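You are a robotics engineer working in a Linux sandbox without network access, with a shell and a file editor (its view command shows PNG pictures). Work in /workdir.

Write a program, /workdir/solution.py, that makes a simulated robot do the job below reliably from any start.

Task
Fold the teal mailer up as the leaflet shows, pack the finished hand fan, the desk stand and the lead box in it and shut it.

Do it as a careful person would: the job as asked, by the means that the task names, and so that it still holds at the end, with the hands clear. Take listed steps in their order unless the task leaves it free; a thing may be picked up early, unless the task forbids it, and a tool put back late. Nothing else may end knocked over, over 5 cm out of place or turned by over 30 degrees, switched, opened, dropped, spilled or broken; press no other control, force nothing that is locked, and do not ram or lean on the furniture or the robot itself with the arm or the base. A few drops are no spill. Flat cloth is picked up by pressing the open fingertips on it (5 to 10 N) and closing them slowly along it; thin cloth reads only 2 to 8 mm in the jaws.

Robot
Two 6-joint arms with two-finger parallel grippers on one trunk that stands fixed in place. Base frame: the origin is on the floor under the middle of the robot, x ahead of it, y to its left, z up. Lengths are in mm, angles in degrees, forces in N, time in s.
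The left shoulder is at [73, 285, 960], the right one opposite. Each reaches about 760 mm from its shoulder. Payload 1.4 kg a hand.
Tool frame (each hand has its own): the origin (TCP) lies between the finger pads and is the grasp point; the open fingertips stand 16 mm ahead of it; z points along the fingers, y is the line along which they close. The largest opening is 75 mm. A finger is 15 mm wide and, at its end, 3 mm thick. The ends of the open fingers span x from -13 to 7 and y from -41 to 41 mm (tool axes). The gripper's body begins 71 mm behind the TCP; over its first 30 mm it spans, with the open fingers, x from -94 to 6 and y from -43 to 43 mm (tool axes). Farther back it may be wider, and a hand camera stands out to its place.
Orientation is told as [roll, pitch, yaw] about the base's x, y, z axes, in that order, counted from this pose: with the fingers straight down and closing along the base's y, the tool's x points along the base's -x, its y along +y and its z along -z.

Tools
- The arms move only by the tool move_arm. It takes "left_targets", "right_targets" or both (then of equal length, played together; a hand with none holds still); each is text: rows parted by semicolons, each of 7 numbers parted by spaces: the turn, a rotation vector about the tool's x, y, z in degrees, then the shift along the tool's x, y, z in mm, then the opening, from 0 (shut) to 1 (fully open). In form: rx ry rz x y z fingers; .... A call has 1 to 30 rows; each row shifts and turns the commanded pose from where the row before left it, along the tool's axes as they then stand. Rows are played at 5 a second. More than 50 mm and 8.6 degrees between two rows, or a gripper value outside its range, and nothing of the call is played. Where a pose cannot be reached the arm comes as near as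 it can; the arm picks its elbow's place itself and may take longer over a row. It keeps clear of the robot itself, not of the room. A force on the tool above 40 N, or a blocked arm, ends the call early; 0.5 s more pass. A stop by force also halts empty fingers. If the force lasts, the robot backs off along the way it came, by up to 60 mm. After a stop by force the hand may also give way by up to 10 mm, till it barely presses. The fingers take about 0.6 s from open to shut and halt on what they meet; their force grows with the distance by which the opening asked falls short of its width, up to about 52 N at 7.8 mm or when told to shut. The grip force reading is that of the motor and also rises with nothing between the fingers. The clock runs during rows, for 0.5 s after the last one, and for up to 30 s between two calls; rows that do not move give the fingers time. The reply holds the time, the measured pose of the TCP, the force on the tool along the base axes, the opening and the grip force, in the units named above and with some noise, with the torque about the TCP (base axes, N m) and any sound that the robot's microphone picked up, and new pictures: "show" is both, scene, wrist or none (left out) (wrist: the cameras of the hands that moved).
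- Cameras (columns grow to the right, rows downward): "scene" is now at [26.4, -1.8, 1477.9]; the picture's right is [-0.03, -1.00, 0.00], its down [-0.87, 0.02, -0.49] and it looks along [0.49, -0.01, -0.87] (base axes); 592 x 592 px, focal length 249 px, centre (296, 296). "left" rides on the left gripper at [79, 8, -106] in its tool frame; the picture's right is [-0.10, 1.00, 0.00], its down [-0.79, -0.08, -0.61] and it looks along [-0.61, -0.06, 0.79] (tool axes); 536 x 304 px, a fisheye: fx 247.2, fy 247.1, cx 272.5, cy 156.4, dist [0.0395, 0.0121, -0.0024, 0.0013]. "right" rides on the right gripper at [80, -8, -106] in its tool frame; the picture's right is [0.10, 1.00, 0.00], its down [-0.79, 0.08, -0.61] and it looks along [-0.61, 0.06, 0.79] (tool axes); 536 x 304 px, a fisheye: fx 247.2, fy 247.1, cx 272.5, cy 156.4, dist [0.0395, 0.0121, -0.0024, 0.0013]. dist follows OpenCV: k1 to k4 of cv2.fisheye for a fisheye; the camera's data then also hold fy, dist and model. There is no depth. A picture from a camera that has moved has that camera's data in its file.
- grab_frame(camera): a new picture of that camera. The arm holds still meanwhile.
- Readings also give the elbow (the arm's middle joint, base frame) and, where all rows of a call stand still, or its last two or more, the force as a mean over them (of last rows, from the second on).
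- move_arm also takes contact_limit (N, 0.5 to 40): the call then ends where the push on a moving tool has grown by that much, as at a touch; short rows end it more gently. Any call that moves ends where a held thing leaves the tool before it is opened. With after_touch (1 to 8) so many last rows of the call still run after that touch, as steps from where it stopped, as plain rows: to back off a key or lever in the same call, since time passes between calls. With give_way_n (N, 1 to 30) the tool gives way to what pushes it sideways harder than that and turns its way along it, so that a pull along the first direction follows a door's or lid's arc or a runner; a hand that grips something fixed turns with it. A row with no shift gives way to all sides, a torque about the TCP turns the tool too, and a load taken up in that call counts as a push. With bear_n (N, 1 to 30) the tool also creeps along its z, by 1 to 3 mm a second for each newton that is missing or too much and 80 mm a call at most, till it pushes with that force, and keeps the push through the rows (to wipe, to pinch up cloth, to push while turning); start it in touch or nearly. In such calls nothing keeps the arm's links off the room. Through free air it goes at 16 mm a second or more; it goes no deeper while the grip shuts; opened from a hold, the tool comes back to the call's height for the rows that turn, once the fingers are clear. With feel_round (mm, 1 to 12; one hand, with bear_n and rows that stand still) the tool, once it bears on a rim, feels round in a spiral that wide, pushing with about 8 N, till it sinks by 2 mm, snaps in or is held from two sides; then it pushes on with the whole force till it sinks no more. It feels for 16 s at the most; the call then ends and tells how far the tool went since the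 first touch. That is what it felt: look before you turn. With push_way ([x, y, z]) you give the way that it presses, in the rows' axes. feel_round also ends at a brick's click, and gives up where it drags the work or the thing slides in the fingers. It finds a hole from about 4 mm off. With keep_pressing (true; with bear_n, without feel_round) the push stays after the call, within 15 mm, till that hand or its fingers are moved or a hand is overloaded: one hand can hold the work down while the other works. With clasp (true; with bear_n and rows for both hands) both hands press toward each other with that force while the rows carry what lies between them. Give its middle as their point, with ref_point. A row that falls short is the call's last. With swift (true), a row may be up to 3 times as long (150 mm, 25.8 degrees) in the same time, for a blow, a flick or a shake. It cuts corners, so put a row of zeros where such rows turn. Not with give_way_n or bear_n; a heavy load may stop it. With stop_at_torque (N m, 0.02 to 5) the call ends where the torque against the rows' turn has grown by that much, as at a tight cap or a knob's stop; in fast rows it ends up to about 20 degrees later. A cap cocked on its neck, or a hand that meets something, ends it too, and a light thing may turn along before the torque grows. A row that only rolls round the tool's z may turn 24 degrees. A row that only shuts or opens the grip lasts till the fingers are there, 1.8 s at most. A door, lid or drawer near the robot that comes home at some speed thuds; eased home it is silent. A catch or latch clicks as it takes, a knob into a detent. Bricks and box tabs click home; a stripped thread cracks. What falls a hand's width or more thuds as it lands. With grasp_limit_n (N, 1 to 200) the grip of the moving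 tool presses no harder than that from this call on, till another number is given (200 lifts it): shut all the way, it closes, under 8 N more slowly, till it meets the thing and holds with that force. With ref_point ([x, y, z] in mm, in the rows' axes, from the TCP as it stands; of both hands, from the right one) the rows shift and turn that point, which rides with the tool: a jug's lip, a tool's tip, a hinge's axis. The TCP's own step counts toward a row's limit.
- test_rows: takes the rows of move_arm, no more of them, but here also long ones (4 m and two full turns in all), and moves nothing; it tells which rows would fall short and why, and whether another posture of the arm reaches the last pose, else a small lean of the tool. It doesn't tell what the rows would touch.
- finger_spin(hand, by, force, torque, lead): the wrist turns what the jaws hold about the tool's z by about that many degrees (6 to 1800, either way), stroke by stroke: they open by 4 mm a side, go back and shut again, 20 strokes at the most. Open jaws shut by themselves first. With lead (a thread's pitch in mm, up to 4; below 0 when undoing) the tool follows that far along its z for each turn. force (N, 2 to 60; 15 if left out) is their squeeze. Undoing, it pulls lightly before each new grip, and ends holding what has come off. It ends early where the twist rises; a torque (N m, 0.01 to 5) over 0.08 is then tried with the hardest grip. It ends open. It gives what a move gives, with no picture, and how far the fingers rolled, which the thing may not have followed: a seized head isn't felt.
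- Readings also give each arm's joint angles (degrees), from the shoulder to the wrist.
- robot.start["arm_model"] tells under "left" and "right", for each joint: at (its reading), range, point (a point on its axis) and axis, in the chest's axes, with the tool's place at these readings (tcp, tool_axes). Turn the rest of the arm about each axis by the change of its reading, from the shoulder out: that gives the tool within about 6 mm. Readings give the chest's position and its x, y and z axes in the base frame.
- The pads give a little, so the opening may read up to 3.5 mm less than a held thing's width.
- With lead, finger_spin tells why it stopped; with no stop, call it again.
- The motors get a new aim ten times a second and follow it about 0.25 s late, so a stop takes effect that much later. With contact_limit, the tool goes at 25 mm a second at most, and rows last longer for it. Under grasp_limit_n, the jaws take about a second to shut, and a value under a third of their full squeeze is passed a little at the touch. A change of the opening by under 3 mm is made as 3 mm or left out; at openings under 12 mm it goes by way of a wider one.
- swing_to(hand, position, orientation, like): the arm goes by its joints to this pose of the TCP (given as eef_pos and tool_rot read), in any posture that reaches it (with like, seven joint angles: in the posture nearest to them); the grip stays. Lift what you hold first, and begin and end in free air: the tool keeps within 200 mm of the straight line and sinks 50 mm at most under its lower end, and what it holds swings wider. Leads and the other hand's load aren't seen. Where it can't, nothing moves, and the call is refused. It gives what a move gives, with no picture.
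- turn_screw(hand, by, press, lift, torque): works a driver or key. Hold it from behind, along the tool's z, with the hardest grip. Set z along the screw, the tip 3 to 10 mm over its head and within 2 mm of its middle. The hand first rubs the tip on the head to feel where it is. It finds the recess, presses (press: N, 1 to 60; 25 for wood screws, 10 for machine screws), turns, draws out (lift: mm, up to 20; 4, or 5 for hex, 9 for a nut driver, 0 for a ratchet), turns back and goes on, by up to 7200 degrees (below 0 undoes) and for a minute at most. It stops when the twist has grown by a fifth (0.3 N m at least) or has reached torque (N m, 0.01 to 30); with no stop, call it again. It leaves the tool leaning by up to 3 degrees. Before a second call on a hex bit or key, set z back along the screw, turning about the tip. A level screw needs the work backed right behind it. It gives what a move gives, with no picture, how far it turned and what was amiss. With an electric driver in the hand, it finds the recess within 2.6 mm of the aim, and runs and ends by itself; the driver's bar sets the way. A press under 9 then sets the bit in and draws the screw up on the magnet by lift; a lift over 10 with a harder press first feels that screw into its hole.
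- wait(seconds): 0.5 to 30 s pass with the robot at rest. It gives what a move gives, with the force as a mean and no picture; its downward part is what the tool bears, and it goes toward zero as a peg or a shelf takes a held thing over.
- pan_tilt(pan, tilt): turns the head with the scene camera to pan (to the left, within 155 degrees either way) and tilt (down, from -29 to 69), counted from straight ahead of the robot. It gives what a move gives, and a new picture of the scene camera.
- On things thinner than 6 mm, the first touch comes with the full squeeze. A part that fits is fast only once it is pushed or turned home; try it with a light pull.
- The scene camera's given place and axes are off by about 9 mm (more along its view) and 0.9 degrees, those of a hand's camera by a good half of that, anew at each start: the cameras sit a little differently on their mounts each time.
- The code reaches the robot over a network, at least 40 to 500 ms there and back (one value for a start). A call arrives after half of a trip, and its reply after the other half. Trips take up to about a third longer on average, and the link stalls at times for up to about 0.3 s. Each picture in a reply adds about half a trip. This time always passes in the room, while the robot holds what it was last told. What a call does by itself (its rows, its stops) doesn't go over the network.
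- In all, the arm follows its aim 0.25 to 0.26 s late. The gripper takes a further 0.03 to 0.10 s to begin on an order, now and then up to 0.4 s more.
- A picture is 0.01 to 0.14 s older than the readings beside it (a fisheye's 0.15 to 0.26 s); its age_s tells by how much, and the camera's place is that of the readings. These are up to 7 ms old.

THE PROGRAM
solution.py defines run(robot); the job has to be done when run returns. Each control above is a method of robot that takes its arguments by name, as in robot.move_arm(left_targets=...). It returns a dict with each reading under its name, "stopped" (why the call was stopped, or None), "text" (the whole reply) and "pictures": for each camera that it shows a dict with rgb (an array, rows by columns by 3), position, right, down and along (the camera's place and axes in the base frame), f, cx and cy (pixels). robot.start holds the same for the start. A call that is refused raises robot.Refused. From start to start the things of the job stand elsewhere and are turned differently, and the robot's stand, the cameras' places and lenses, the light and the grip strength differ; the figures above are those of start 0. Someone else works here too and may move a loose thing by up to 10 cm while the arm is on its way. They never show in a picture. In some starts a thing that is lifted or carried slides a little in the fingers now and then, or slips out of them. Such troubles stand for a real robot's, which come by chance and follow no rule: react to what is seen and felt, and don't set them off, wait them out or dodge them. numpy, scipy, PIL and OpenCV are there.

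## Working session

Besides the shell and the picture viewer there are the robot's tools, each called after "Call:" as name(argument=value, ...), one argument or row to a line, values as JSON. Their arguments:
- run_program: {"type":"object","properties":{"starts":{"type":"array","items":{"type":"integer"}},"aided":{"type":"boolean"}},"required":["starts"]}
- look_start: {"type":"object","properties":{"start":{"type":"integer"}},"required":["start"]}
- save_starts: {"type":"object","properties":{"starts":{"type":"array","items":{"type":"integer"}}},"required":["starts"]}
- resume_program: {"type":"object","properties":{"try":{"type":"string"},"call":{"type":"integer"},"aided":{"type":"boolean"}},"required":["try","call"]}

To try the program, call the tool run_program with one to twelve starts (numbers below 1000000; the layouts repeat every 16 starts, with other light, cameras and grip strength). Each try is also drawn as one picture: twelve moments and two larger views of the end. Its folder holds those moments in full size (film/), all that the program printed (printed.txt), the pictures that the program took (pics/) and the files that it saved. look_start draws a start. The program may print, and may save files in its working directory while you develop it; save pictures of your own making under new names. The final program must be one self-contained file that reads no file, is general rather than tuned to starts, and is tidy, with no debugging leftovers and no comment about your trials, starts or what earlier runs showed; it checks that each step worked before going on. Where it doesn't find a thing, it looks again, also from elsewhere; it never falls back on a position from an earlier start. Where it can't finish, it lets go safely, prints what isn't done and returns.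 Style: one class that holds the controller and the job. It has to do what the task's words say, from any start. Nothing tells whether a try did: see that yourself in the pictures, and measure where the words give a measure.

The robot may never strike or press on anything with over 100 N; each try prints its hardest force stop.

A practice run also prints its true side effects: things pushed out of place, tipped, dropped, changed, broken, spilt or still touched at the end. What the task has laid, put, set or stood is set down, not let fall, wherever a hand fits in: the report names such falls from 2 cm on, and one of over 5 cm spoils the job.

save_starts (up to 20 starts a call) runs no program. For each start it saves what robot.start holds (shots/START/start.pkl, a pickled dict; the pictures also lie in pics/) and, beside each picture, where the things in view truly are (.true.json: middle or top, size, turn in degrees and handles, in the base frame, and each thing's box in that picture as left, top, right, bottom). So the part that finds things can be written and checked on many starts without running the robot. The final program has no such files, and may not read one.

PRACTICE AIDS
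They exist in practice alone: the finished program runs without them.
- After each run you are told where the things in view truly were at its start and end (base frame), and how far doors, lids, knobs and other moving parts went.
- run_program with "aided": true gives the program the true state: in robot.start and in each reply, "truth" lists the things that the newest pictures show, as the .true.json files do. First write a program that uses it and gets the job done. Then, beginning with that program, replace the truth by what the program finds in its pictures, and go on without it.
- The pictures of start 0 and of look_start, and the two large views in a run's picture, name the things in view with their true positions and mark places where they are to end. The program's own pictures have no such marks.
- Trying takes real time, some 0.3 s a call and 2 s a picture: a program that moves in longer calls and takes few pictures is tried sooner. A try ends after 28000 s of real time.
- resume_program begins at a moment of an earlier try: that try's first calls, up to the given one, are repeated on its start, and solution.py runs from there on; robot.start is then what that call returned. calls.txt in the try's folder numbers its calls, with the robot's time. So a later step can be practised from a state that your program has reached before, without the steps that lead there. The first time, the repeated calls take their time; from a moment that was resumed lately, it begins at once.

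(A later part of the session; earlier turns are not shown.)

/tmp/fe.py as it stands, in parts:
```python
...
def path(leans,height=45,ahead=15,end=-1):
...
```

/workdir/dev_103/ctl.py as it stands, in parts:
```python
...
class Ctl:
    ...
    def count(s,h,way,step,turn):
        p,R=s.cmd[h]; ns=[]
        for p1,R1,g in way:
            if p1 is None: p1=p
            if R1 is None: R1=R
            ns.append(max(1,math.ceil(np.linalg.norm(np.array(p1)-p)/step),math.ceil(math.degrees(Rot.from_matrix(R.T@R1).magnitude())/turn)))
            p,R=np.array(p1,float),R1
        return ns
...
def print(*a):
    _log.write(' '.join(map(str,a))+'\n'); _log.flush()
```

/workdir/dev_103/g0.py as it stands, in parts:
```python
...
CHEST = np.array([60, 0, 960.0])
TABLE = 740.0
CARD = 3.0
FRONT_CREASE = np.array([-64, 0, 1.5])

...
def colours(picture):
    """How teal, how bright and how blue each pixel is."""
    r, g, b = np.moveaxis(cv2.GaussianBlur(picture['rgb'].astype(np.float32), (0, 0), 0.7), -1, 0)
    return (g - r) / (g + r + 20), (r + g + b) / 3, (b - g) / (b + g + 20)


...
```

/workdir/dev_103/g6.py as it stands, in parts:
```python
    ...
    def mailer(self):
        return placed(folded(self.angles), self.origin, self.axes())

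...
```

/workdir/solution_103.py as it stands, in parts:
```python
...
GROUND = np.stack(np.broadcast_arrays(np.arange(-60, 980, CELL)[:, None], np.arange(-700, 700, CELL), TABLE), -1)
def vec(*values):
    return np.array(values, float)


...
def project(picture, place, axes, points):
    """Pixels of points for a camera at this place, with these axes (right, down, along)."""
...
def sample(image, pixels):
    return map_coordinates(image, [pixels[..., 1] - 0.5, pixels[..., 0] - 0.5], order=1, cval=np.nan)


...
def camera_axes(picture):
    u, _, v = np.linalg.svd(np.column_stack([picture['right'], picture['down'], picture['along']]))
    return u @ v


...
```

View /workdir/view/a.png

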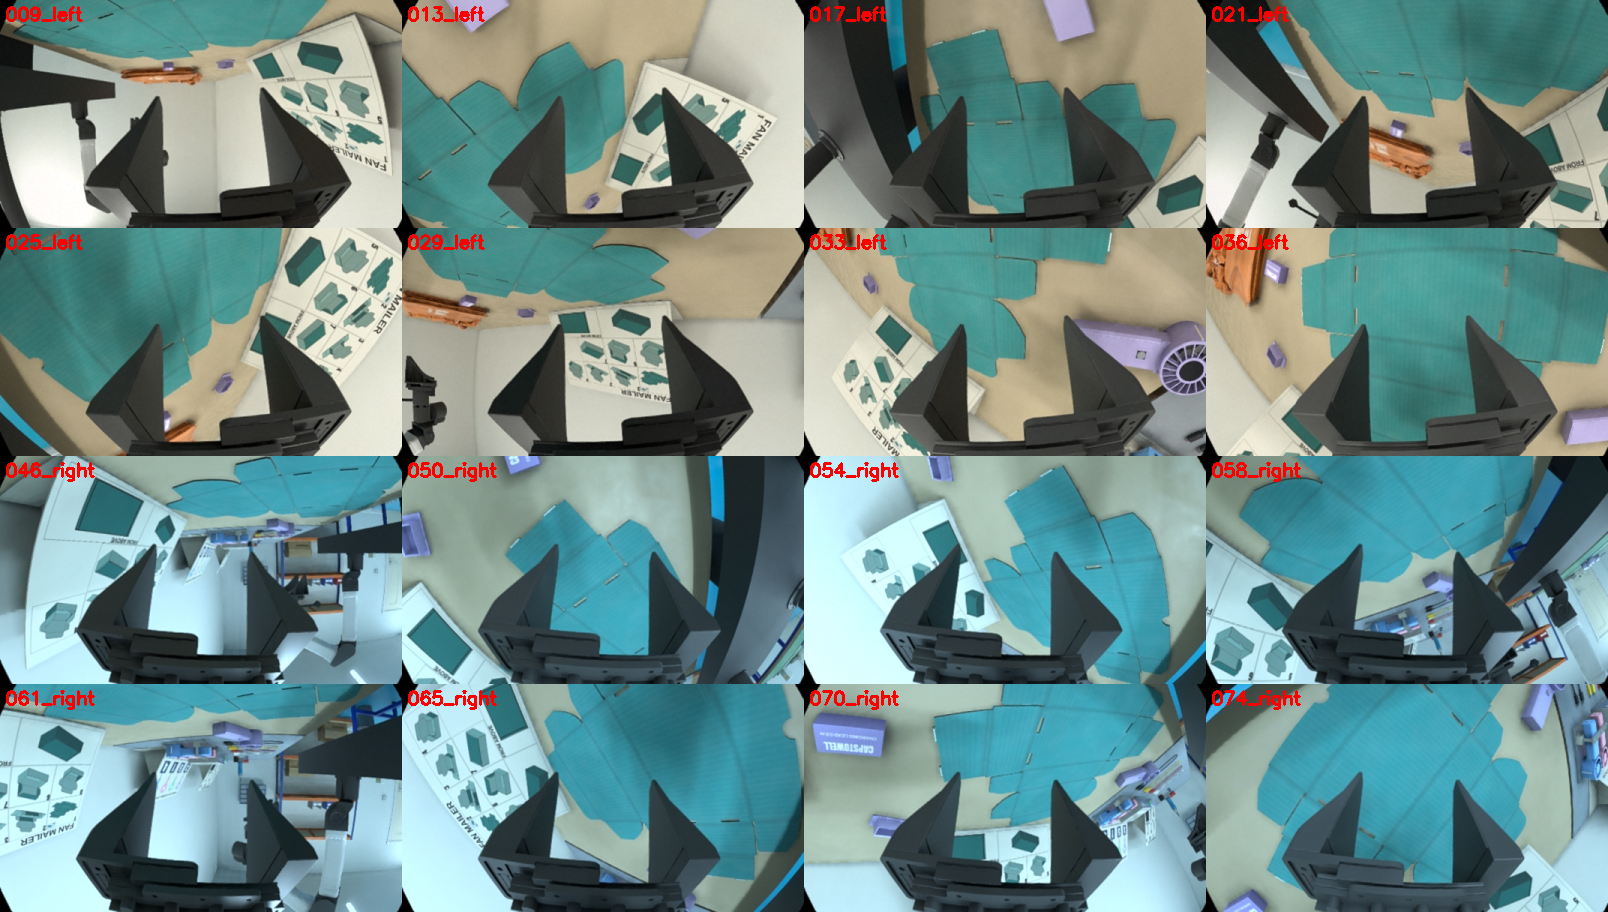

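View /workdir/view/b.png

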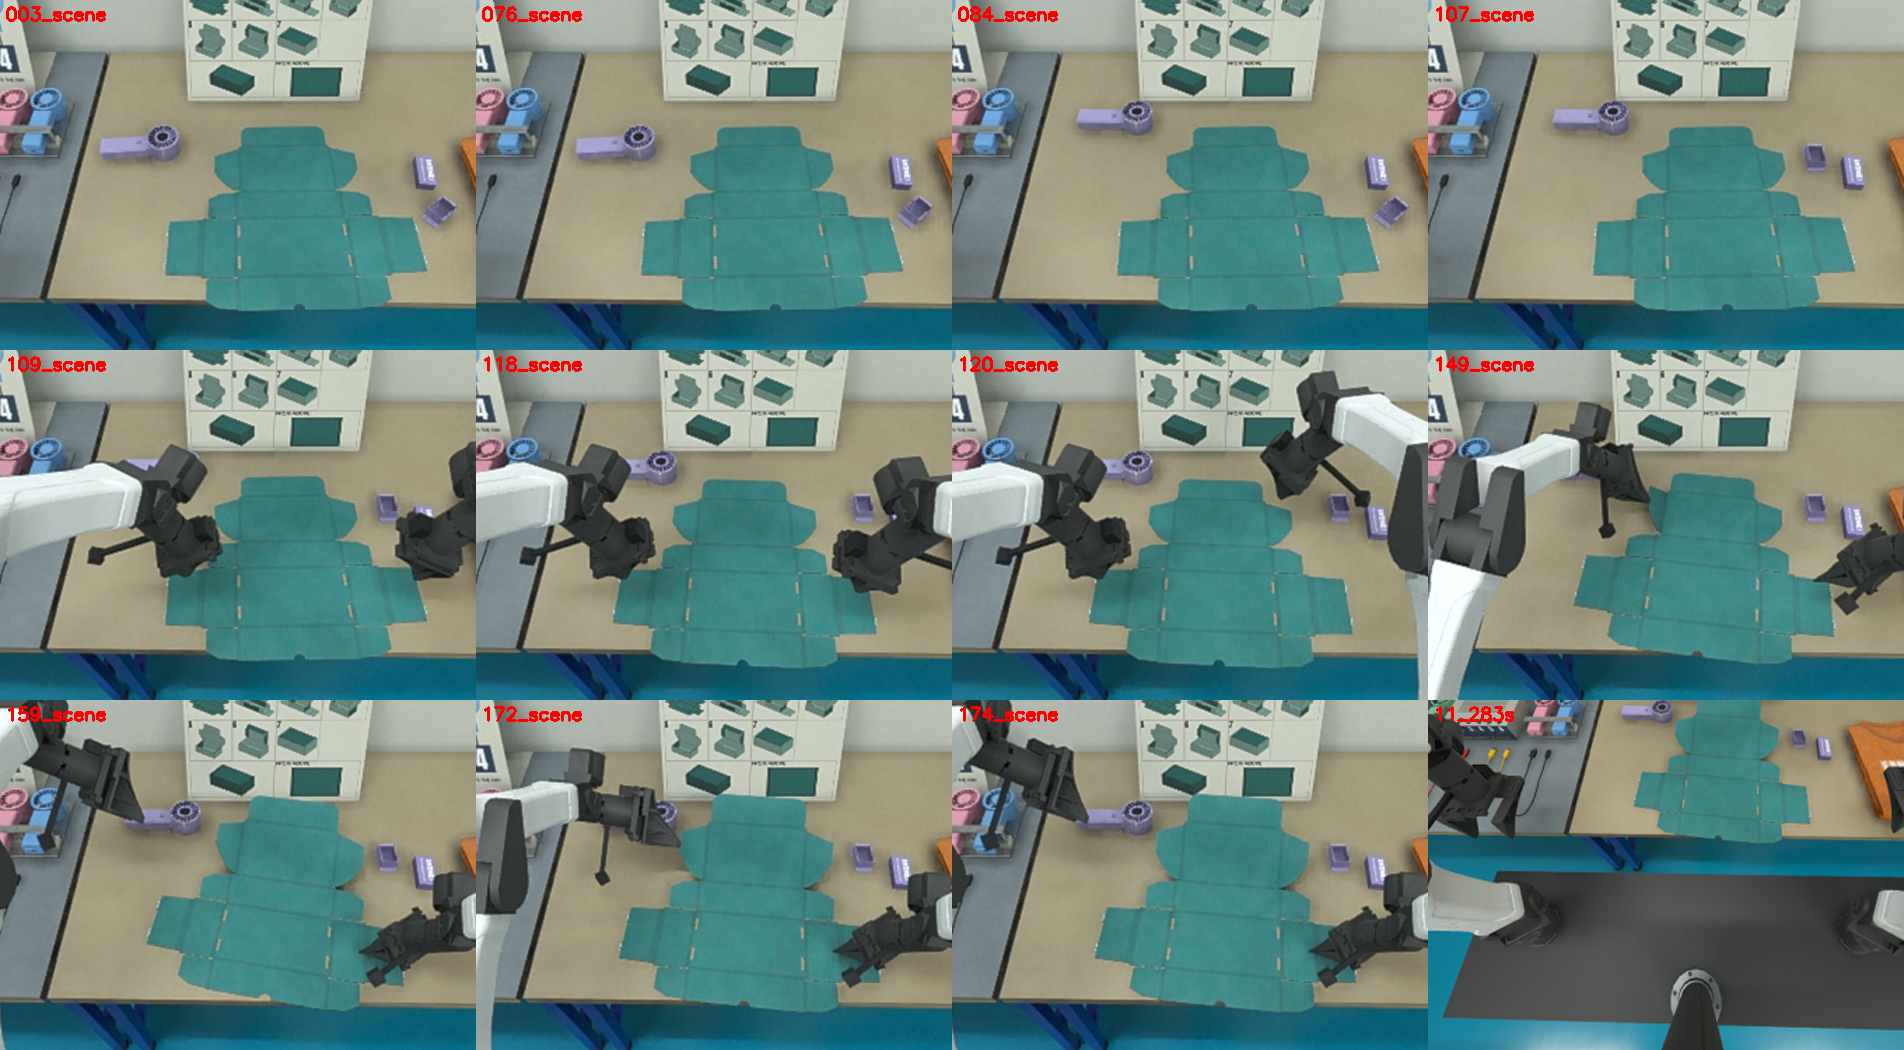

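```bash
cd /workdir; sed -n 160,326p solution.py; sed -n 1662,1790p solution.py
```

```text
        leaned = turn(ahead, aside) @ turn(np.cross(Z, ahead), lean) @ R
        place = p + 16 * (R - leaned)[:, 2]
        if slack(hand, place, leaned) > 3:
            return place, leaned
    raise RuntimeError(f'the {hand} hand cannot reach {np.round(p)}')


def project(picture, place, axes, points):
    """Pixels of points for a camera at this place, with these axes (right, down, along)."""
    d = (points - place) @ axes
    if 'dist' not in picture:
        return d[..., :2] / np.maximum(d[..., 2:], 1.0) * picture['f'] + vec(picture['cx'], picture['cy'])
    r = np.hypot(d[..., 0], d[..., 1]) + 1e-9
    t = np.arctan2(r, d[..., 2])
    bent = t * np.polyval([*picture['dist'][::-1], 1], np.minimum(t, 1.5) ** 2)
    return d[..., :2] * (bent / r)[..., None] * vec(picture['f'], picture['fy']) + vec(picture['cx'], picture['cy'])


def sample(image, pixels):
    return map_coordinates(image, [pixels[..., 1] - 0.5, pixels[..., 0] - 0.5], order=1, cval=np.nan)


def colours(picture):
    """How teal, how bright and how blue each pixel is."""
    r, g, b = np.moveaxis(cv2.GaussianBlur(picture['rgb'].astype(np.float32), (0, 0), 0.7), -1, 0)
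    return (g - r) / (g + r + 20), (r + g + b) / 3, (b - g) / (b + g + 20)


def camera_axes(picture):
    u, _, v = np.linalg.svd(np.column_stack([picture['right'], picture['down'], picture['along']]))
    return u @ v


def along_polygon(corners, spacing):
    """Points along a polygon's longer sides, and the sides' directions there."""
    points, ways = [], []
    for a, b in zip(corners[:-1], corners[1:]):
        count = int(np.linalg.norm(b - a) / spacing - 0.4)
        points += [a + (b - a) * (i + 0.5) / count for i in range(count)]
        ways += [unit(b - a)] * max(count, 0)
    return np.array(points), np.array(ways)


def prism(outline, low=0.0, high=CARD):
    return np.array([(x, y, z) for z in (low, high) for x, y in outline], float)


def block(x0, x1, y0, y1, low=0.0, high=CARD):
    return prism([(x0, y0), (x1, y0), (x1, y1), (x0, y1)], low, high)


def panel_list():
    """Each panel's name, the panel that it hangs on, a point of its crease, the crease's axis and its shape."""
    flap = [(253.7, 98), (297, 98), (308, 93), (312, 83)]
    ear = prism([(67, 109.8), (125.8, 109.8), (125.8, 144), (112, 170), (67, 170)])
    wing = prism([(133, 101.7), (137.5, 116), (147, 131), (165, 147.5), (185, 158), (228, 158), (249, 101.7)])
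    panels = [('floor', None, (64, 0), Y, block(-64, 64, -113.3, 113.3)),
              ('front', 'floor', (-64, 0), Y, block(-128.3, -64, -109.8, 109.8)),
              ('back', 'floor', (64, 0), -Y, block(64, 129, -109.8, 109.8)),
              ('lid', 'back', (129, 0), -Y, block(129, 253.7, -101.7, 101.7)),
              ('flap', 'lid', (253.7, 0), -Y, prism(flap + [(x, -y) for x, y in flap[::-1]]))]
    for hand, s in SIDE.items():
        panels += [(f'{hand}_{name}', parent, (0, s * y), s * X, shape * (1, s, 1)) for name, parent, y, shape in (
            ('front_ear', 'front', 109.8, ear * (-1, 1, 1)), ('back_ear', 'back', 109.8, ear),
            ('outer', 'floor', 113.3, block(-65.5, 65.5, 113.3, 178.3)),
            ('top', hand + '_outer', 178.3, block(-61.5, 61.5, 178.3, 185)),
            ('inner', hand + '_top', 185, block(-60, 60, 185, 249)), ('wing', 'lid', 101.7, wing))]
    return panels


PANELS = panel_list()

# The things as convex solids; the fan's x points to the end of its handle.
SHAPES = {FAN: [prism([(35 * cosd(a) - 52.5, 35 * sind(a)) for a in range(0, 360, 30)], 0, 44)]
          + [block(x, x + 36, -21, 21, 0, 28) for x in (-20.5, 15.5, 51.5)],
          STAND: [block(-34, 34, -19, 19), block(-25, 25, -18, 18, 0, 26)],
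          LEAD_BOX: [block(-37.5, 37.5, -18, 18, 0, 22)]}


def folded(angles):
    """The mailer's panels in the box frame; the floor's angle tips it about the back wall's crease."""
    frames, solids = {None: (np.zeros(3), np.eye(3))}, []
    turns = from_rotvec([axis * angles.get(name, 0.0) for name, _, _, axis, _ in PANELS])
    for (name, parent, crease, _, shape), T in zip(PANELS, turns):
        (p, R), crease = frames[parent], vec(*crease, CARD / 2)
        p, R = frames[name] = p + R @ (crease - T @ crease), R @ T
        solids.append(shape @ R.T + p)
    return solids


def placed(solids, place, axes):
    return [solid @ axes.T + place for solid in solids]


def paint(outlines, shape):
    """A mask of the convex hulls of these sets of (column, row) points."""
    mask = np.zeros(shape, np.uint8)
    for outline in outlines:
        points = np.round((np.clip(outline, -3000, 3000) - 0.5) * 16).astype(np.int32)
        cv2.fillConvexPoly(mask, cv2.convexHull(points), 1, shift=4)
    return mask


def grown(mask, cells):
    """A mask widened by so many cells, or narrowed where that is below zero."""
    disc = cv2.getStructuringElement(cv2.MORPH_ELLIPSE, (2 * abs(round(cells)) + 1,) * 2)
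    return (cv2.dilate if cells > 0 else cv2.erode)(mask.astype(np.uint8), disc) > 0


def footprint(solids):
    """The cells of the table's map that lie under these solids."""
    return paint([(solid - GROUND[0, 0])[:, 1::-1] / CELL + 0.5 for solid in solids], GROUND.shape[:2]) > 0


def stencil(solids, yaw):
    """The footprint of solids round the origin, as a kernel for the table's map."""
    half = int(max(np.abs(solid[:, :2]).max() for solid in solids) * 1.42 / CELL) + 6
    outlines = [solid[:, 1::-1] / CELL + half + 0.5 for solid in placed(solids, 0, turn(Z, yaw))]
    return paint(outlines, (2 * half + 1,) * 2).astype(np.float32)


def best_match(ground, solids, yaws):
    """The score, place and yaw at which solids best cover what is marked on a map, and nothing round it is."""
    best = (-1.0,)
    for yaw in yaws:
        shape = stencil(solids, yaw)
        score = cv2.filter2D(ground.astype(np.float32), -1, (1.5 * shape - 0.5 * grown(shape, 4)) / shape.sum(),
                             borderType=cv2.BORDER_CONSTANT)
        best = max(best, (score.max(), score.argmax(), yaw))
    return best[0], GROUND.reshape(-1, 3)[best[1]].copy(), float(best[2])


def fit_shape(picture, colour, solids, guess, spread, ignore=None):
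    """The parameters at which solids(parameters) cover what has this colour in a picture.

    Also gives the share of the shape that shows in that colour, and the share that is belied.
    """
    fine, coarse = (3, 1) if picture['name'] == 'scene' else (1, 2)
    share, known = picture[colour]
    pixels = project(picture, *picture['view'], np.vstack(solids(guess)))
    size = np.array(known.shape[::-1])
    low = np.clip(pixels.min(0) - 28 * coarse, 0, size - 8).astype(int)
    count = np.maximum((np.minimum(pixels.max(0) + 28 * coarse, size) - low) // coarse, 4).astype(int)
    window = np.s_[low[1]:low[1] + count[1] * coarse, low[0]:low[0] + count[0] * coarse]

    def shrunk(image):
        return cv2.resize(image.astype(np.float32), tuple(count), interpolation=cv2.INTER_AREA)

    def drawn(x):
        parts = solids(x)
        points = (project(picture, *picture['view'], np.vstack(parts)) - low) * fine
        return shrunk(paint(np.split(points, np.cumsum([len(p) for p in parts[:-1]])), count[::-1] * coarse * fine))

    share, known = shrunk(share[window]), shrunk((known if ignore is None else known & ~ignore)[window])
    x = guess
    for blur in (8, 8, 6, 6, 4, 4, 3, 2, 1.5, 1, 1):
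        def misses(image):
            return cv2.GaussianBlur(image * known, (0, 0), blur)[::int(blur), ::int(blur)].ravel() * int(blur)

        now, steps = drawn(x), np.diag(spread * (0.06 + 0.03 * blur))
        slope = np.array([misses(drawn(x + step) - drawn(x - step)) for step in steps]) / (0.12 + 0.06 * blur)
        change = np.linalg.solve(slope @ slope.T + 2 * np.eye(len(x)),
                                 slope @ misses(share - now) + 2 * (guess - x) / spread)
        x = x + spread * change / max(1.0, np.abs(change).max())
    now = drawn(x)
    near = grown(now > 0.5, 6)
    return x, (now * known * share).sum() / (now.sum() + 1), (np.abs(now - share) * known)[near].sum() / (now.sum() + 1)

    # ------------------------------------------------------------------ finding

    def classify(self, picture):
        """Tell bare table, teal card and lilac apart by their colours against the table's.

        For the last two, each pixel gets its share of that colour, and whether that share tells anything.
        """
        rgb = cv2.GaussianBlur(picture['rgb'].astype(np.float32), (0, 0), 0.7)
        r, g, b = np.moveaxis(rgb / self.table_colour[picture['name']], -1, 0)
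        red, blue = (r - g) / (r + g + 0.1), (b - g) / (b + g + 0.1)
        table = ((np.abs(red) < 0.04) | (rgb[..., 0] > 245) & (red < 0)) & (np.abs(blue) < 0.045) & (g > 0.3)
        card = (red < -0.22) & (blue < 0.145)
        lilac = (red + blue > 0.15) & (red > -0.06) & (red < 0.09) & (g > 0.2)
        picture['table'] = table
        picture['card'] = np.clip(-red / 0.3 - 0.1, 0, 1), table | card | grown(table, 2) & grown(card, 2)
        rest = table | card
        share = np.clip(np.where(grown(card, 2), 1 + red / 0.3, blue / 0.15 - 0.15), 0, 1)
        picture['lilac'] = np.where(rest, 0, np.where(lilac, 1, share)), rest | lilac | grown(rest, 2) & grown(lilac, 2)

    @staticmethod
    def ground_map(picture, mask, height=0.0):
        pixels = project(picture, *picture['view'], GROUND + height * Z)
        return np.nan_to_num(sample(mask.astype(np.float32), pixels)) > 0.5

    @staticmethod
    def covered(picture, solids):
        return paint([project(picture, *picture['view'], solid) for solid in solids], picture['table'].shape) > 0

    def mailer(self):
        return placed(folded(self.angles), self.origin, self.axes())

    def thing(self, name):
        return placed(SHAPES[name], *self.places[name])

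    def locate(self, picture=None, **doubts):
        """Fit the mailer's place, and the angles of the creases that are named with their doubts, to a picture.

        Tells whether the picture bears the fit out.
        """
        def solids(x):
            return placed(folded(dict(zip(names, x[3:]))), vec(*x[:2], TABLE), turn(Z, x[2]))

        def fit(*shift):
            guess = np.r_[np.r_[self.origin[:2], self.yaw] + shift, [self.angles.get(name, 0) for name in names]]
            spread = np.r_[(25, 25, 8) if whole else (6, 2, 1), [doubts.get(name, 2.5) for name in names]]
            return fit_shape(picture, 'card', solids, guess, spread, self.other_teal if whole else None)

        picture = picture or self.shot('scene')
        whole = picture['name'] == 'scene'
        names = list({**{name: 0 for name, angle in self.angles.items() if angle}, **doubts})
        fits = [fit(0, 0, 0)]
        if whole and fits[0][2] > 0.11:
            fits += [fit(*shift) for shift in np.vstack([np.eye(3), -np.eye(3)]) * (70, 70, 25)]
        x, shown, belied = min(fits, key=lambda found: found[2] / (found[1] + 0.1))
        self.origin, self.yaw = vec(*x[:2], TABLE), x[2]
        if whole and self.angles.get('front'):
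            self.origin = self.to_base((-3, 0, 0))           # the front wall's shaded foot does not show as teal
        self.angles.update({name: angle for name, angle in zip(names, x[3:]) if name in doubts})
        return shown > 0.08 and belied < 0.13

    def survey(self):
        """Map the free part of the table, choose where to fold, and find the three things."""
        picture = self.shot('scene')
        blank = grown(self.covered(picture, self.mailer()), 3)
        self.other_teal = grown((picture['card'][0] > 0.3) & ~blank, 2) & ~blank
        bare = self.ground_map(picture, picture['table'] | blank | grown(picture['lilac'][0] > 0.5, 3))
        _, parts = cv2.connectedComponents(grown(grown(grown(bare, 2), -6), 4).astype(np.uint8))
        row, column = ((self.origin - GROUND[0, 0])[:2] / CELL).astype(int)
        self.free = parts == parts[row, column]
        xs, ys = GROUND[:, 0, 0], GROUND[0, :, 1]
        taken = self.free[np.abs(xs - self.origin[0] - 80) < 100].mean(0) < 0.8
        y = ys[taken & (ys < self.origin[1])].max(initial=-700) + 400
        self.first, y = ('left', -45) if y < -30 else ('right', np.clip(y, 45, 100))
        taken = self.free[:, np.abs(ys - y) < 110].mean(1) < 0.8
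        self.far = xs[taken & (xs > self.origin[0])].min(initial=1000)
        self.work = vec(385, y, TABLE)
        for name in SHAPES:
            if not self.spot(name, picture, self.free):
                self.search(name)
        if self.brightness(picture, STAND) > self.brightness(picture, LEAD_BOX):
            self.places[STAND], self.places[LEAD_BOX] = self.places[LEAD_BOX], self.places[STAND]
            for name in (STAND, LEAD_BOX):
                self.refit(name, picture)

    def brightness(self, picture, name):
        return picture['bright'][self.covered(picture, self.thing(name))].mean()

    def others(self, name):
        return [solid for other in self.places if other != name for solid in self.thing(other)]

    def refit(self, name, picture, *guesses):
        """Fit a thing's place to a picture; tells whether it is there."""
        def pose(x):
            return vec(*x[:2], TABLE), turn(Z, x[2])

        front = self.mailer()[1:2] if self.angles.get('front') else []
        ignore = grown(self.covered(picture, self.others(name) + front), 2 if picture['name'] == 'scene' else 8)
        fits = [fit_shape(picture, 'lilac', lambda x: placed(SHAPES[name], *pose(x)),
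                          np.r_[place[:2], to_rotvec(axes)[2]], vec(12, 12, 15), ignore)
                for place, axes in guesses or [self.places[name]]]
        x, shown, belied = min(fits, key=lambda fit: fit[2] / (fit[1] + 0.1))
        if shown < 0.3 or belied > 0.45 * shown:
            return False
        self.places[name] = pose(x)
        return True

    def spot(self, name, picture, region):
        """Look for a thing anywhere in a region of the table."""
        lilac = (picture['lilac'][0] > 0.5) & ~grown(self.covered(picture, self.others(name)), 3)
        score, place, yaw = best_match(self.ground_map(picture, lilac, 18) & region, SHAPES[name], range(-180, 180, 10))
        return score > 0.3 and self.refit(name, picture, (place, turn(Z, yaw)), (place, turn(Z, yaw + 180)))

    def search(self, name):
        """Look for a thing with the arms out of the view, and then with the hands' cameras."""
        self.rise(*HANDS)
        self.park(*HANDS)
        region = grown(self.free, 12)
        if self.spot(name, self.shot('scene'), region):
            return
        for hand in (TAKER[name], OTHER[TAKER[name]]):
            for x, y in ((330, 400), (330, 200)):
                self.move(**{hand: [(vec(x, y * SIDE[hand], 1010), DOWN), ()]}, step=45)
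                if self.spot(name, self.shot(hand), region):
                    return
            self.park(hand)
        raise RuntimeError(f'the {name} was not found')

    def rise(self, *hands):
```

```bash
cd /workdir; sed -n 100,160p solution.py; cat dev/all.py; nproc; du -sh runs | tail -1; ls runs | wc -l
```

```text
def as_rows(path):
    """The text of the rows that lead through poses (place, axes, opening) from the first one on."""
    steps = ((*to_rotvec(a[1].T @ b[1]), *(b[0] - a[0]) @ a[1], b[2]) for a, b in zip(path, path[1:]))
    return '; '.join(' '.join(f'{value:.3f}' for value in step) for step in steps)


def leaning(out, near=0.0, yaw=0.0):
    """The left tool's axes when it leans outward and toward the robot, with its camera turned outward."""
    return from_rotvec(vec(-out, -near, 0)) @ turn(Z, -yaw) @ DOWN


def forward(hand, q):
    """The TCP's place and axes at these six joint angles, and the Jacobian there (m, rad)."""
    s = SIDE[hand]
    points = np.array([[60, 0, 960], [80, 0, 960], [80, 0, 1224], [325, 0, 1284], [399, 0, 1284],
                       [399, 0, 1284]], float) + 300 * s * Y
    axes = np.array([-s * Z, Y, Y, Y, s * Z, -s * X])
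    turns = from_rotvec(axes * (q - vec(0, 0, 90, 0, 90, 0))[:, None])
    R, p = np.eye(3), np.zeros(3)
    for i in range(6):
        shift = points[i] - turns[i] @ points[i]
        points[i], axes[i] = R @ points[i] + p, R @ axes[i]
        p, R = R @ shift + p, R @ turns[i]
    p = R @ vec(565.3, 300 * s, 1240) + p
    return p, R @ np.column_stack([-Z, Y, X]), np.vstack([np.cross(axes, p - points).T / 1000, axes.T])


def inverse(hand, p, R):
    """The six joint angles for a pose of the TCP, or None where it is out of reach."""
    s = SIDE[hand]
    wrist = p - 166.3 * R[:, 2] - 44 * R[:, 0] - vec(60, 300 * s, 960)
    yaw = math.atan2(wrist[1], wrist[0])
    ahead, across = vec(math.cos(yaw), math.sin(yaw), 0), vec(-math.sin(yaw), math.cos(yaw), 0)
    pitch = math.atan2(-R[2, 2], R[:, 2] @ ahead)
    link = ahead * math.cos(pitch) - Z * math.sin(pitch)
    reach, height = (wrist - 74 * link) @ ahead - 20, (wrist - 74 * link)[2]
    upper, fore, span = 264.0, math.hypot(245, 60), math.hypot(reach, height)
    if not upper - fore < span < upper + fore:
        return None
    lift = math.atan2(height, reach) + math.acos((upper ** 2 + span ** 2 - fore ** 2) / (2 * upper * span))
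    slope = math.atan2(height - upper * math.sin(lift), reach - upper * math.cos(lift)) - math.atan2(60, 245)
    level = np.cross(across, link)
    roll = math.atan2(R[:, 0] @ np.cross(R[:, 2], level), R[:, 0] @ level)
    swing = math.asin(np.clip(R[:, 2] @ across, -1, 1))
    bend = (pitch + slope + math.pi) % (2 * math.pi) - math.pi
    return np.degrees([-s * yaw, math.pi / 2 - lift, lift - slope, bend, math.pi / 2 + s * swing, -s * roll])


def slack(hand, p, R):
    """How many degrees the nearest joint is from the end of its range at a pose."""
    q = inverse(hand, p, R)
    if q is None:
        return -99.0
    return float(min((q - JOINT_RANGE[:, 0]).min(), (JOINT_RANGE[:, 1] - q).min(), q[2] - 22))


def within_reach(hand, p, R):
    """This pose, or the nearest one that the arm reaches by leaning the tool about its fingertips."""
    ahead = (p - vec(60, 300 * SIDE[hand], 0)) * (1, 1, 0)
    for aside, lean in itertools.product(sorted(range(-24, 25, 6), key=abs), sorted(range(-40, 41, 2), key=abs)):
        leaned = turn(ahead, aside) @ turn(np.cross(Z, ahead), lean) @ R
def exp(s):
    if globals().get('STATE') and s.reading['t']>1:
        s.clicks=0; s.locate(left_wing=8,right_wing=8,lid=10,flap=10); s.shut_lid()
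    else: s.do_job()
    s.call('wait',seconds=3); s.note_step('end','left'); s.items()
2
11G	runs
239
```

```bash
cd /workdir; grep -n "'teal'\|'bright'\|'blue'\|colours(\|table_colour\|round_blank\|\['rgb'\]" dev/g[0-8].py; cat > /tmp/st.py <<'E'
import glob,json,sys,cv2,numpy as np
sys.path.insert(0,'/workdir')
import solution_103 as S
from solution_103 import *
def load(p):
    d=json.load(open(p[:-4]+'.json')); d['rgb']=cv2.imread(p)[...,::-1].copy(); d['name']=p[:-4].split('_')[-1]
    d['view']=(vec(*d['position']),camera_axes(d)); return d
G=GROUND[90:175:2,88:263:2].reshape(-1,3)
def tint(pics):
    f=np.nan_to_num(np.hstack([[sample(l.astype(float),project(p,*p['view'],G)) for l in np.moveaxis(p['rgb'],-1,0)] for p in pics])).T
    f=f[f[:,0]>70]; w=f[:,0]/(f[:,2]+1)
    k=np.abs(w/np.percentile(w,70)-1)<0.08
    return np.median(f[k],0),k.mean()
if __name__=='__main__':
    print(G.min(0),G.max(0))
    seen=set(); rows=[]
    for d in sorted(glob.glob('runs/10[034]_*')+glob.glob('runs/099_*')+glob.glob('runs/089_*')):
        st=d.split('start')[1]
        if st in seen: continue
        seen.add(st); out=[]
        for cam in ('scene','left','right'):
            ps=sorted(glob.glob(f'{d}/pics/*_{cam}.png'))
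            ps=ps[1:2] if cam=='scene' else ps[2:10]
            t,k=tint([load(p) for p in ps]); out+=[t[1],(t[1]-t[0])/(t[1]+t[0]+20),(t[2]-t[1])/(t[2]+t[1]+20),k]; rows.append(t)
        print(st,' '.join(f'{v:.0f}' if v>2 else f'{v:+.3f}' for v in out))
    rows=np.array(rows); print(np.median(rows/rows[:,1:2],0))
E
python3 /tmp/st.py
```

```text
dev/g0.py:182:def colours(picture):
dev/g0.py:184:    r, g, b = np.moveaxis(cv2.GaussianBlur(picture['rgb'].astype(np.float32), (0, 0), 0.7), -1, 0)
dev/g1.py:13:        self.places, self.awkward, self.cramped, self.table_colour = {}, set(), set(), {}
dev/g1.py:212:        picture['teal'], picture['bright'], picture['blue'] = colours(picture)
dev/g1.py:222:        if camera in self.table_colour:
dev/g1.py:232:        teal = self.ground_map(picture, (picture['teal'] > 0.12) & (picture['blue'] < 0.09))
dev/g1.py:257:            teal, bright = sample(picture['teal'], line), sample(picture['bright'], line)
dev/g1.py:282:        green = np.percentile([p['rgb'][..., 1] for p in pictures], 70, axis=0).astype(np.float32)
dev/g1.py:339:    def round_blank(picture, fit):
dev/g1.py:343:        found = np.nan_to_num([sample(layer.astype(float), pixels) for layer in np.moveaxis(picture['rgb'], -1, 0)]).T
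dev/g1.py:397:            found = [self.round_blank(*sight) for sight in sights if sight[0]['name'] == camera]
dev/g1.py:398:            self.table_colour[camera] = np.median(np.vstack(found), 0)
dev/g6.py:9:        rgb = cv2.GaussianBlur(picture['rgb'].astype(np.float32), (0, 0), 0.7)
dev/g6.py:10:        r, g, b = np.moveaxis(rgb / self.table_colour[picture['name']], -1, 0)
dev/g6.py:89:        return picture['bright'][self.covered(picture, self.thing(name))].mean()
[ 300. -348.  740.] [636. 348. 740.]
23 131 -0.034 -0.076 +0.750 158 -0.035 -0.074 +0.542 153 -0.023 -0.076 +0.565
29 152 -0.064 -0.138 +0.459 166 -0.074 -0.129 +0.405 158 -0.066 -0.124 +0.330
30 151 -0.039 -0.101 +0.716 175 -0.037 -0.081 +0.413 153 -0.035 -0.085 +0.510
31 112 -0.081 -0.145 +0.771 149 -0.052 -0.128 +0.536 178 -0.058 -0.124 +0.139
32 149 -0.014 -0.075 +0.883 158 -0.024 -0.081 +0.506 164 -0.016 -0.080 +0.707
33 166 -0.042 -0.105 +0.466 147 +0.262 -0.022 +0.222 172 -0.041 -0.091 +0.356
34 148 -0.055 -0.117 +0.695 171 -0.043 -0.101 +0.418 194 -0.042 -0.115 +0.342
35 145 -0.062 -0.113 +0.730 185 -0.063 -0.109 +0.389 125 +0.008 -0.011 +0.041
36 158 -0.088 -0.126 +0.482 147 -0.057 -0.110 +0.634 157 -0.043 -0.100 +0.454
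37 135 -0.068 -0.135 +0.829 166 -0.059 -0.126 +0.384 152 -0.087 -0.140 +0.368
38 157 -0.051 -0.093 +0.660 175 -0.037 -0.071 +0.490 163 -0.048 -0.089 +0.498
40 155 -0.040 -0.111 +0.649 142 -0.040 -0.117 +0.703 173 -0.037 -0.109 +0.350
44 151 -0.064 -0.120 +0.708 176 -0.020 -0.082 +0.318 190 -0.059 -0.118 +0.370
49 143 -0.052 -0.106 +0.797 178 -0.041 -0.076 +0.249 185 -0.033 -0.093 +0.351
50 166 -0.052 -0.112 +0.480 200 -0.070 -0.121 +0.350 189 -0.050 -0.101 +0.333
51 131 -0.052 -0.108 +0.823 162 -0.042 -0.099 +0.493 152 -0.051 -0.110 +0.425
52 153 -0.052 -0.118 +0.627 160 -0.039 -0.117 +0.619 173 -0.015 -0.096 +0.373
53 223 -0.053 -0.108 +0.417 222 -0.062 -0.122 +0.132 180 -0.072 -0.108 +0.363
54 122 -0.038 -0.101 +0.855 146 -0.036 -0.094 +0.771 153 -0.028 -0.085 +0.659
55 166 -0.043 -0.110 +0.430 201 -0.056 -0.109 +0.322 183 -0.021 -0.091 +0.331
56 166 -0.042 -0.109 +0.496 180 -0.048 -0.106 +0.385 155 -0.049 -0.102 +0.426
57 139 -0.058 -0.115 +0.755 152 -0.038 -0.094 +0.486 151 -0.053 -0.109 +0.386
58 152 -0.061 -0.113 +0.471 174 -0.044 -0.093 +0.328 174 -0.037 -0.088 +0.322
59 155 -0.069 -0.118 +0.593 139 -0.044 -0.101 +0.692 163 -0.059 -0.107 +0.474
60 168 -0.060 -0.094 +0.445 89 +0.005 +0.005 +0.036 176 -0.069 -0.100 +0.412
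61 142 -0.061 -0.116 +0.653 168 -0.054 -0.105 +0.434 177 -0.046 -0.090 +0.363
62 153 -0.064 -0.123 +0.559 174 -0.057 -0.115 +0.408 170 -0.054 -0.107 +0.425
63 164 -0.049 -0.094 +0.453 149 -0.055 -0.097 +0.584 82 -0.020 -0.013 +0.061
64 159 -0.046 -0.095 +0.716 175 -0.055 -0.092 +0.359 185 -0.050 -0.077 +0.363
65 160 -0.048 -0.104 +0.540 163 -0.043 -0.095 +0.421 180 -0.042 -0.091 +0.352
66 145 -0.044 -0.113 +0.806 169 -0.049 -0.120 +0.430 157 -0.047 -0.117 +0.508
67 130 -0.049 -0.098 +0.833 161 -0.047 -0.084 +0.546 154 -0.038 -0.073 +0.425
68 181 -0.044 -0.101 +0.445 189 -0.045 -0.092 +0.443 172 -0.048 -0.103 +0.356
69 154 -0.025 -0.092 +0.782 163 -0.036 -0.093 +0.463 164 -0.039 -0.096 +0.343
100 155 -0.027 -0.086 +0.760 227 -0.029 -0.081 +0.370 182 -0.031 -0.081 +0.336
101 133 -0.053 -0.112 +0.842 156 -0.049 -0.108 +0.519 170 -0.059 -0.139 +0.412
102 141 -0.052 -0.136 +0.839 157 -0.064 -0.119 +0.530 160 -0.058 -0.127 +0.496
103 168 -0.039 -0.079 +0.427 186 -0.028 -0.054 +0.376 168 -0.027 -0.052 +0.081
104 164 -0.038 -0.099 +0.479 167 -0.051 -0.111 +0.489 147 -0.042 -0.105 +0.504
105 139 -0.088 -0.109 +0.637 176 -0.019 -0.053 +0.418 158 -0.050 -0.067 +0.364
106 160 -0.040 -0.100 +0.417 173 -0.041 -0.093 +0.341 155 -0.025 -0.093 +0.533
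107 143 -0.068 -0.118 +0.784 163 -0.065 -0.110 +0.394 156 -0.062 -0.108 +0.525
108 121 -0.040 -0.117 +0.892 160 -0.019 -0.099 +0.016 172 -0.059 -0.117 +0.390
109 156 -0.028 -0.083 +0.585 164 -0.057 -0.080 +0.419 161 -0.039 -0.084 +0.421
110 156 -0.044 -0.111 +0.638 175 -0.063 -0.113 +0.374 158 -0.044 -0.103 +0.427
111 179 -0.053 -0.117 +0.414 165 -0.035 -0.090 +0.432 173 -0.043 -0.090 +0.348
112 176 -0.057 -0.094 +0.427 182 -0.041 -0.090 +0.415 199 -0.030 -0.080 +0.418
113 156 -0.036 -0.105 +0.686 148 +0.239 -0.019 +0.031 199 -0.010 -0.085 +0.038
114 140 -0.057 -0.106 +0.814 142 -0.065 -0.104 +0.672 141 -0.059 -0.093 +0.691
115 153 -0.057 -0.128 +0.627 167 -0.056 -0.121 +0.441 84 -0.004 -0.039 +0.048
208 160 -0.018 -0.090 +0.806 163 -0.028 -0.092 +0.438 165 -0.022 -0.083 +0.671
209 139 -0.070 -0.113 +0.782 147 +0.238 -0.028 +0.334 164 -0.054 -0.110 +0.394
210 128 -0.026 -0.097 +0.839 171 -0.038 -0.101 +0.453 187 +0.067 -0.034 +0.690
211 157 -0.055 -0.127 +0.577 172 -0.053 -0.116 +0.442 173 -0.032 -0.103 +0.316
219 157 -0.045 -0.101 +0.664 175 -0.046 -0.094 +0.376 145 -0.073 -0.116 +0.599
221 146 -0.055 -0.127 +0.659 149 -0.058 -0.123 +0.556 171 -0.031 -0.110 +0.351
223 149 -0.047 -0.099 +0.704 163 -0.034 -0.075 +0.461 89 -0.015 -0.020 +0.074
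[1.10193956 1.         0.8039524 ]
```

```bash
cd /workdir; python3 - <<'E'
import re
def sub(f,a,b):
    s=open(f).read(); assert s.count(a)==1,(f,a,s.count(a)); open(f,'w').write(s.replace(a,b))
sub('dev/g0.py','''def colours(picture):
    """How teal, how bright and how blue each pixel is."""
    r, g, b = np.moveaxis(cv2.GaussianBlur(picture['rgb'].astype(np.float32), (0, 0), 0.7), -1, 0)
    return (g - r) / (g + r + 20), (r + g + b) / 3, (b - g) / (b + g + 20)
''','''def colour_of_table(pictures, points):
    """The colour of the table in a camera's pictures of these points, most of which lie on it or on the mailer."""
    found = np.nan_to_num(np.hstack([[sample(layer.astype(float), project(picture, *picture['view'], points))
                                      for layer in np.moveaxis(picture['rgb'], -1, 0)] for picture in pictures])).T
    found = found[found[:, 0] > 0.7 * found[:, 1]]
    found = found[found[:, 0] > 0.55 * np.percentile(found[:, 0], 80)]
    warmth = found[:, 0] / (found[:, 2] + 1)
    return np.median(found[np.abs(warmth / np.percentile(warmth, 70, method='lower') - 1) < 0.1], 0)


def balance(pictures):
    """Note how teal, how bright and how blue each pixel is, once the camera's colour cast is taken out."""
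    table = colour_of_table(pictures, GROUND[90:175:2, 88:263:2].reshape(-1, 3))
    for picture in pictures:
        rgb = cv2.GaussianBlur(picture['rgb'].astype(np.float32), (0, 0), 0.7) * (BEIGE * table[1] / table)
        r, g, b = np.moveaxis(rgb, -1, 0)
        picture.update(teal=(g - r) / (g + r + 20), bright=(r + g + b) / 3, blue=(b - g) / (b + g + 20))
''')
sub('dev/g0.py','''TABLE = 740.0
''','''TABLE = 740.0
BEIGE = np.array([1.1, 1.0, 0.8])                            # the table's colour in white light
''')
E
grep -n "def shot" -A 22 dev/g1.py; sed -n 336,402p dev/g1.py; python3 -c "import numpy; print(numpy.__version__)"
```

```text
206:    def shot(self, camera, reply=None):
207-        """A picture, with the camera's calibrated place and axes added to it."""
208-        if camera != 'scene':
209-            self.call('wait', seconds=0.5)                   # a hand's picture is older than its readings
210-        reply = reply or self.call('grab_frame', camera=camera)
211-        picture = dict(reply['pictures'][camera], name=camera)
212-        picture['teal'], picture['bright'], picture['blue'] = colours(picture)
213-        place, axes = vec(*picture['position']), camera_axes(picture)
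214-        if camera == 'scene':
215-            picture['view'] = self.head or (place, axes)
216-        else:
217-            (p, R), q = self.read_pose(camera), self.read_joints(camera)
218-            told = None if self.push[camera].any() else inverse(camera, *self.command[camera])
219-            picture['lag'] = self.trail(camera, q) if told is None else np.clip(told - q, -2.4, 2.4)
220-            picture['joints'], picture['mount'] = q, (R.T @ (place - p), R.T @ axes)
221-            picture['view'] = self.hand_view(picture, self.error[camera])
222-        if camera in self.table_colour:
223-            self.classify(picture)
224-        return picture
225-
226-    def hand_view(self, picture, error):
227-        p, R = self.true_pose(picture['name'], picture['joints'], error, picture['lag'])
228-        return p + R @ (picture['mount'][0] + error[10:13]), R @ from_rotvec(error[13:]) @ picture['mount'][1]
        self.origin, self.yaw = vec(x[32], x[33], TABLE), x[34]

    @staticmethod
    def round_blank(picture, fit):
        """The colours of the table just outside the flat blank."""
        points, ways = along_polygon(np.c_[BLANK, np.zeros(len(BLANK))], 10)
        pixels = project(picture, *fit[:2], points + 22 * np.cross(Z, ways))
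        found = np.nan_to_num([sample(layer.astype(float), pixels) for layer in np.moveaxis(picture['rgb'], -1, 0)]).T
        return found[(found[:, 0] > 1.05 * found[:, 2]) & (found[:, 0] > 70)]

    def park(self, *hands):
        self.move(**{hand: [(vec(240, 430 * SIDE[hand], 960), DOWN, 1.0, np.zeros(3))] for hand in hands}, step=45)

    def view_poses(self, hand, count=8):
        """Poses, as unlike each other as can be, from which a hand's camera sees most of the flat blank."""
        picture, mirror, poses = self.shot(hand), vec(1, SIDE[hand], 1), []
        outline = self.to_base(along_polygon(np.c_[BLANK, np.zeros(len(BLANK))], 12)[0])
        for x, y, *lean in itertools.product((350, 440, 530), (40, 220), (0, 30, 60), (-15, 10, 35), (-30, 20, 70)):
            R = leaning(*lean) * mirror * mirror[:, None]
            p = vec(x, y, TABLE + 125) * mirror
            pixels = project(picture, p + R @ picture['mount'][0], R @ picture['mount'][1], outline)
            if (slack(hand, p, R) > 12 and ((p + HAND_CORNERS @ R.T).min(0) > (215, -999, TABLE + 80)).all()
                    and ((pixels > 10) & (pixels < (526, 294))).all(1).mean() > 0.5):
                poses.append((inverse(hand, p, R) * (2, 2, 1.5, 1, 1, 0.6), p, R))
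        chosen = poses[len(poses) // 2:][:1]
        while len(chosen) < min(count, len(poses)):
            chosen.append(max(poses, key=lambda pose: min(np.linalg.norm(pose[0] - other[0]) for other in chosen)))
        return [pose[1:] for pose in sorted(chosen, key=lambda pose: pose[0][5])]

    def sight_blank(self):
        """A scene picture that shows the flat blank, and the camera's place as it follows from the blank's outline."""
        self.head = None
        for pan, tilt in ((0, 58), (0, 66), (20, 55), (-20, 55)):
            picture = self.shot('scene', self.call('pan_tilt', pan=pan, tilt=tilt))
            fit = self.find_blank(picture) and self.fit_blank(picture)
            if fit:
                return picture, fit
        raise RuntimeError('the mailer was not found')

    def calibrate(self):
        """Use the flat blank as the target that calibrates the arms and all three cameras.

        Tells whether it has lain still meanwhile.
        """
        sights, tips = [self.sight_blank()], {}
        for hand in HANDS:
            pictures = []
            for p, R in self.view_poses(hand):
                self.travel(hand, (p, R, 1.0), (p, R), step=45)
                pictures.append(self.shot(hand))
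            self.rise(hand)
            self.park(hand)
            tips[hand] = self.find_fingertips(pictures)
            fits = [(picture, fit) for picture in pictures for fit in [self.fit_blank(picture)] if fit]
            if len(fits) < 2:
                return False
            sights += fits
        self.solve_calibration(sights, tips)
        self.head = self.to_base(sights[0][1][0]), self.axes() @ sights[0][1][1]
        self.goal = {hand: self.pose(hand) for hand in HANDS}
        for camera in ('scene', *HANDS):
            found = [self.round_blank(*sight) for sight in sights if sight[0]['name'] == camera]
            self.table_colour[camera] = np.median(np.vstack(found), 0)
        self.debug('calibrated', ''.join(p['name'][0] for p, _ in sights), self.origin, self.yaw)
        again = self.fit_blank(self.shot('scene'))
        self.debug('again', again and apart(again, sights[0][1]))
        return bool(again) and apart(again, sights[0][1])[0] < 14
2.3.5
```

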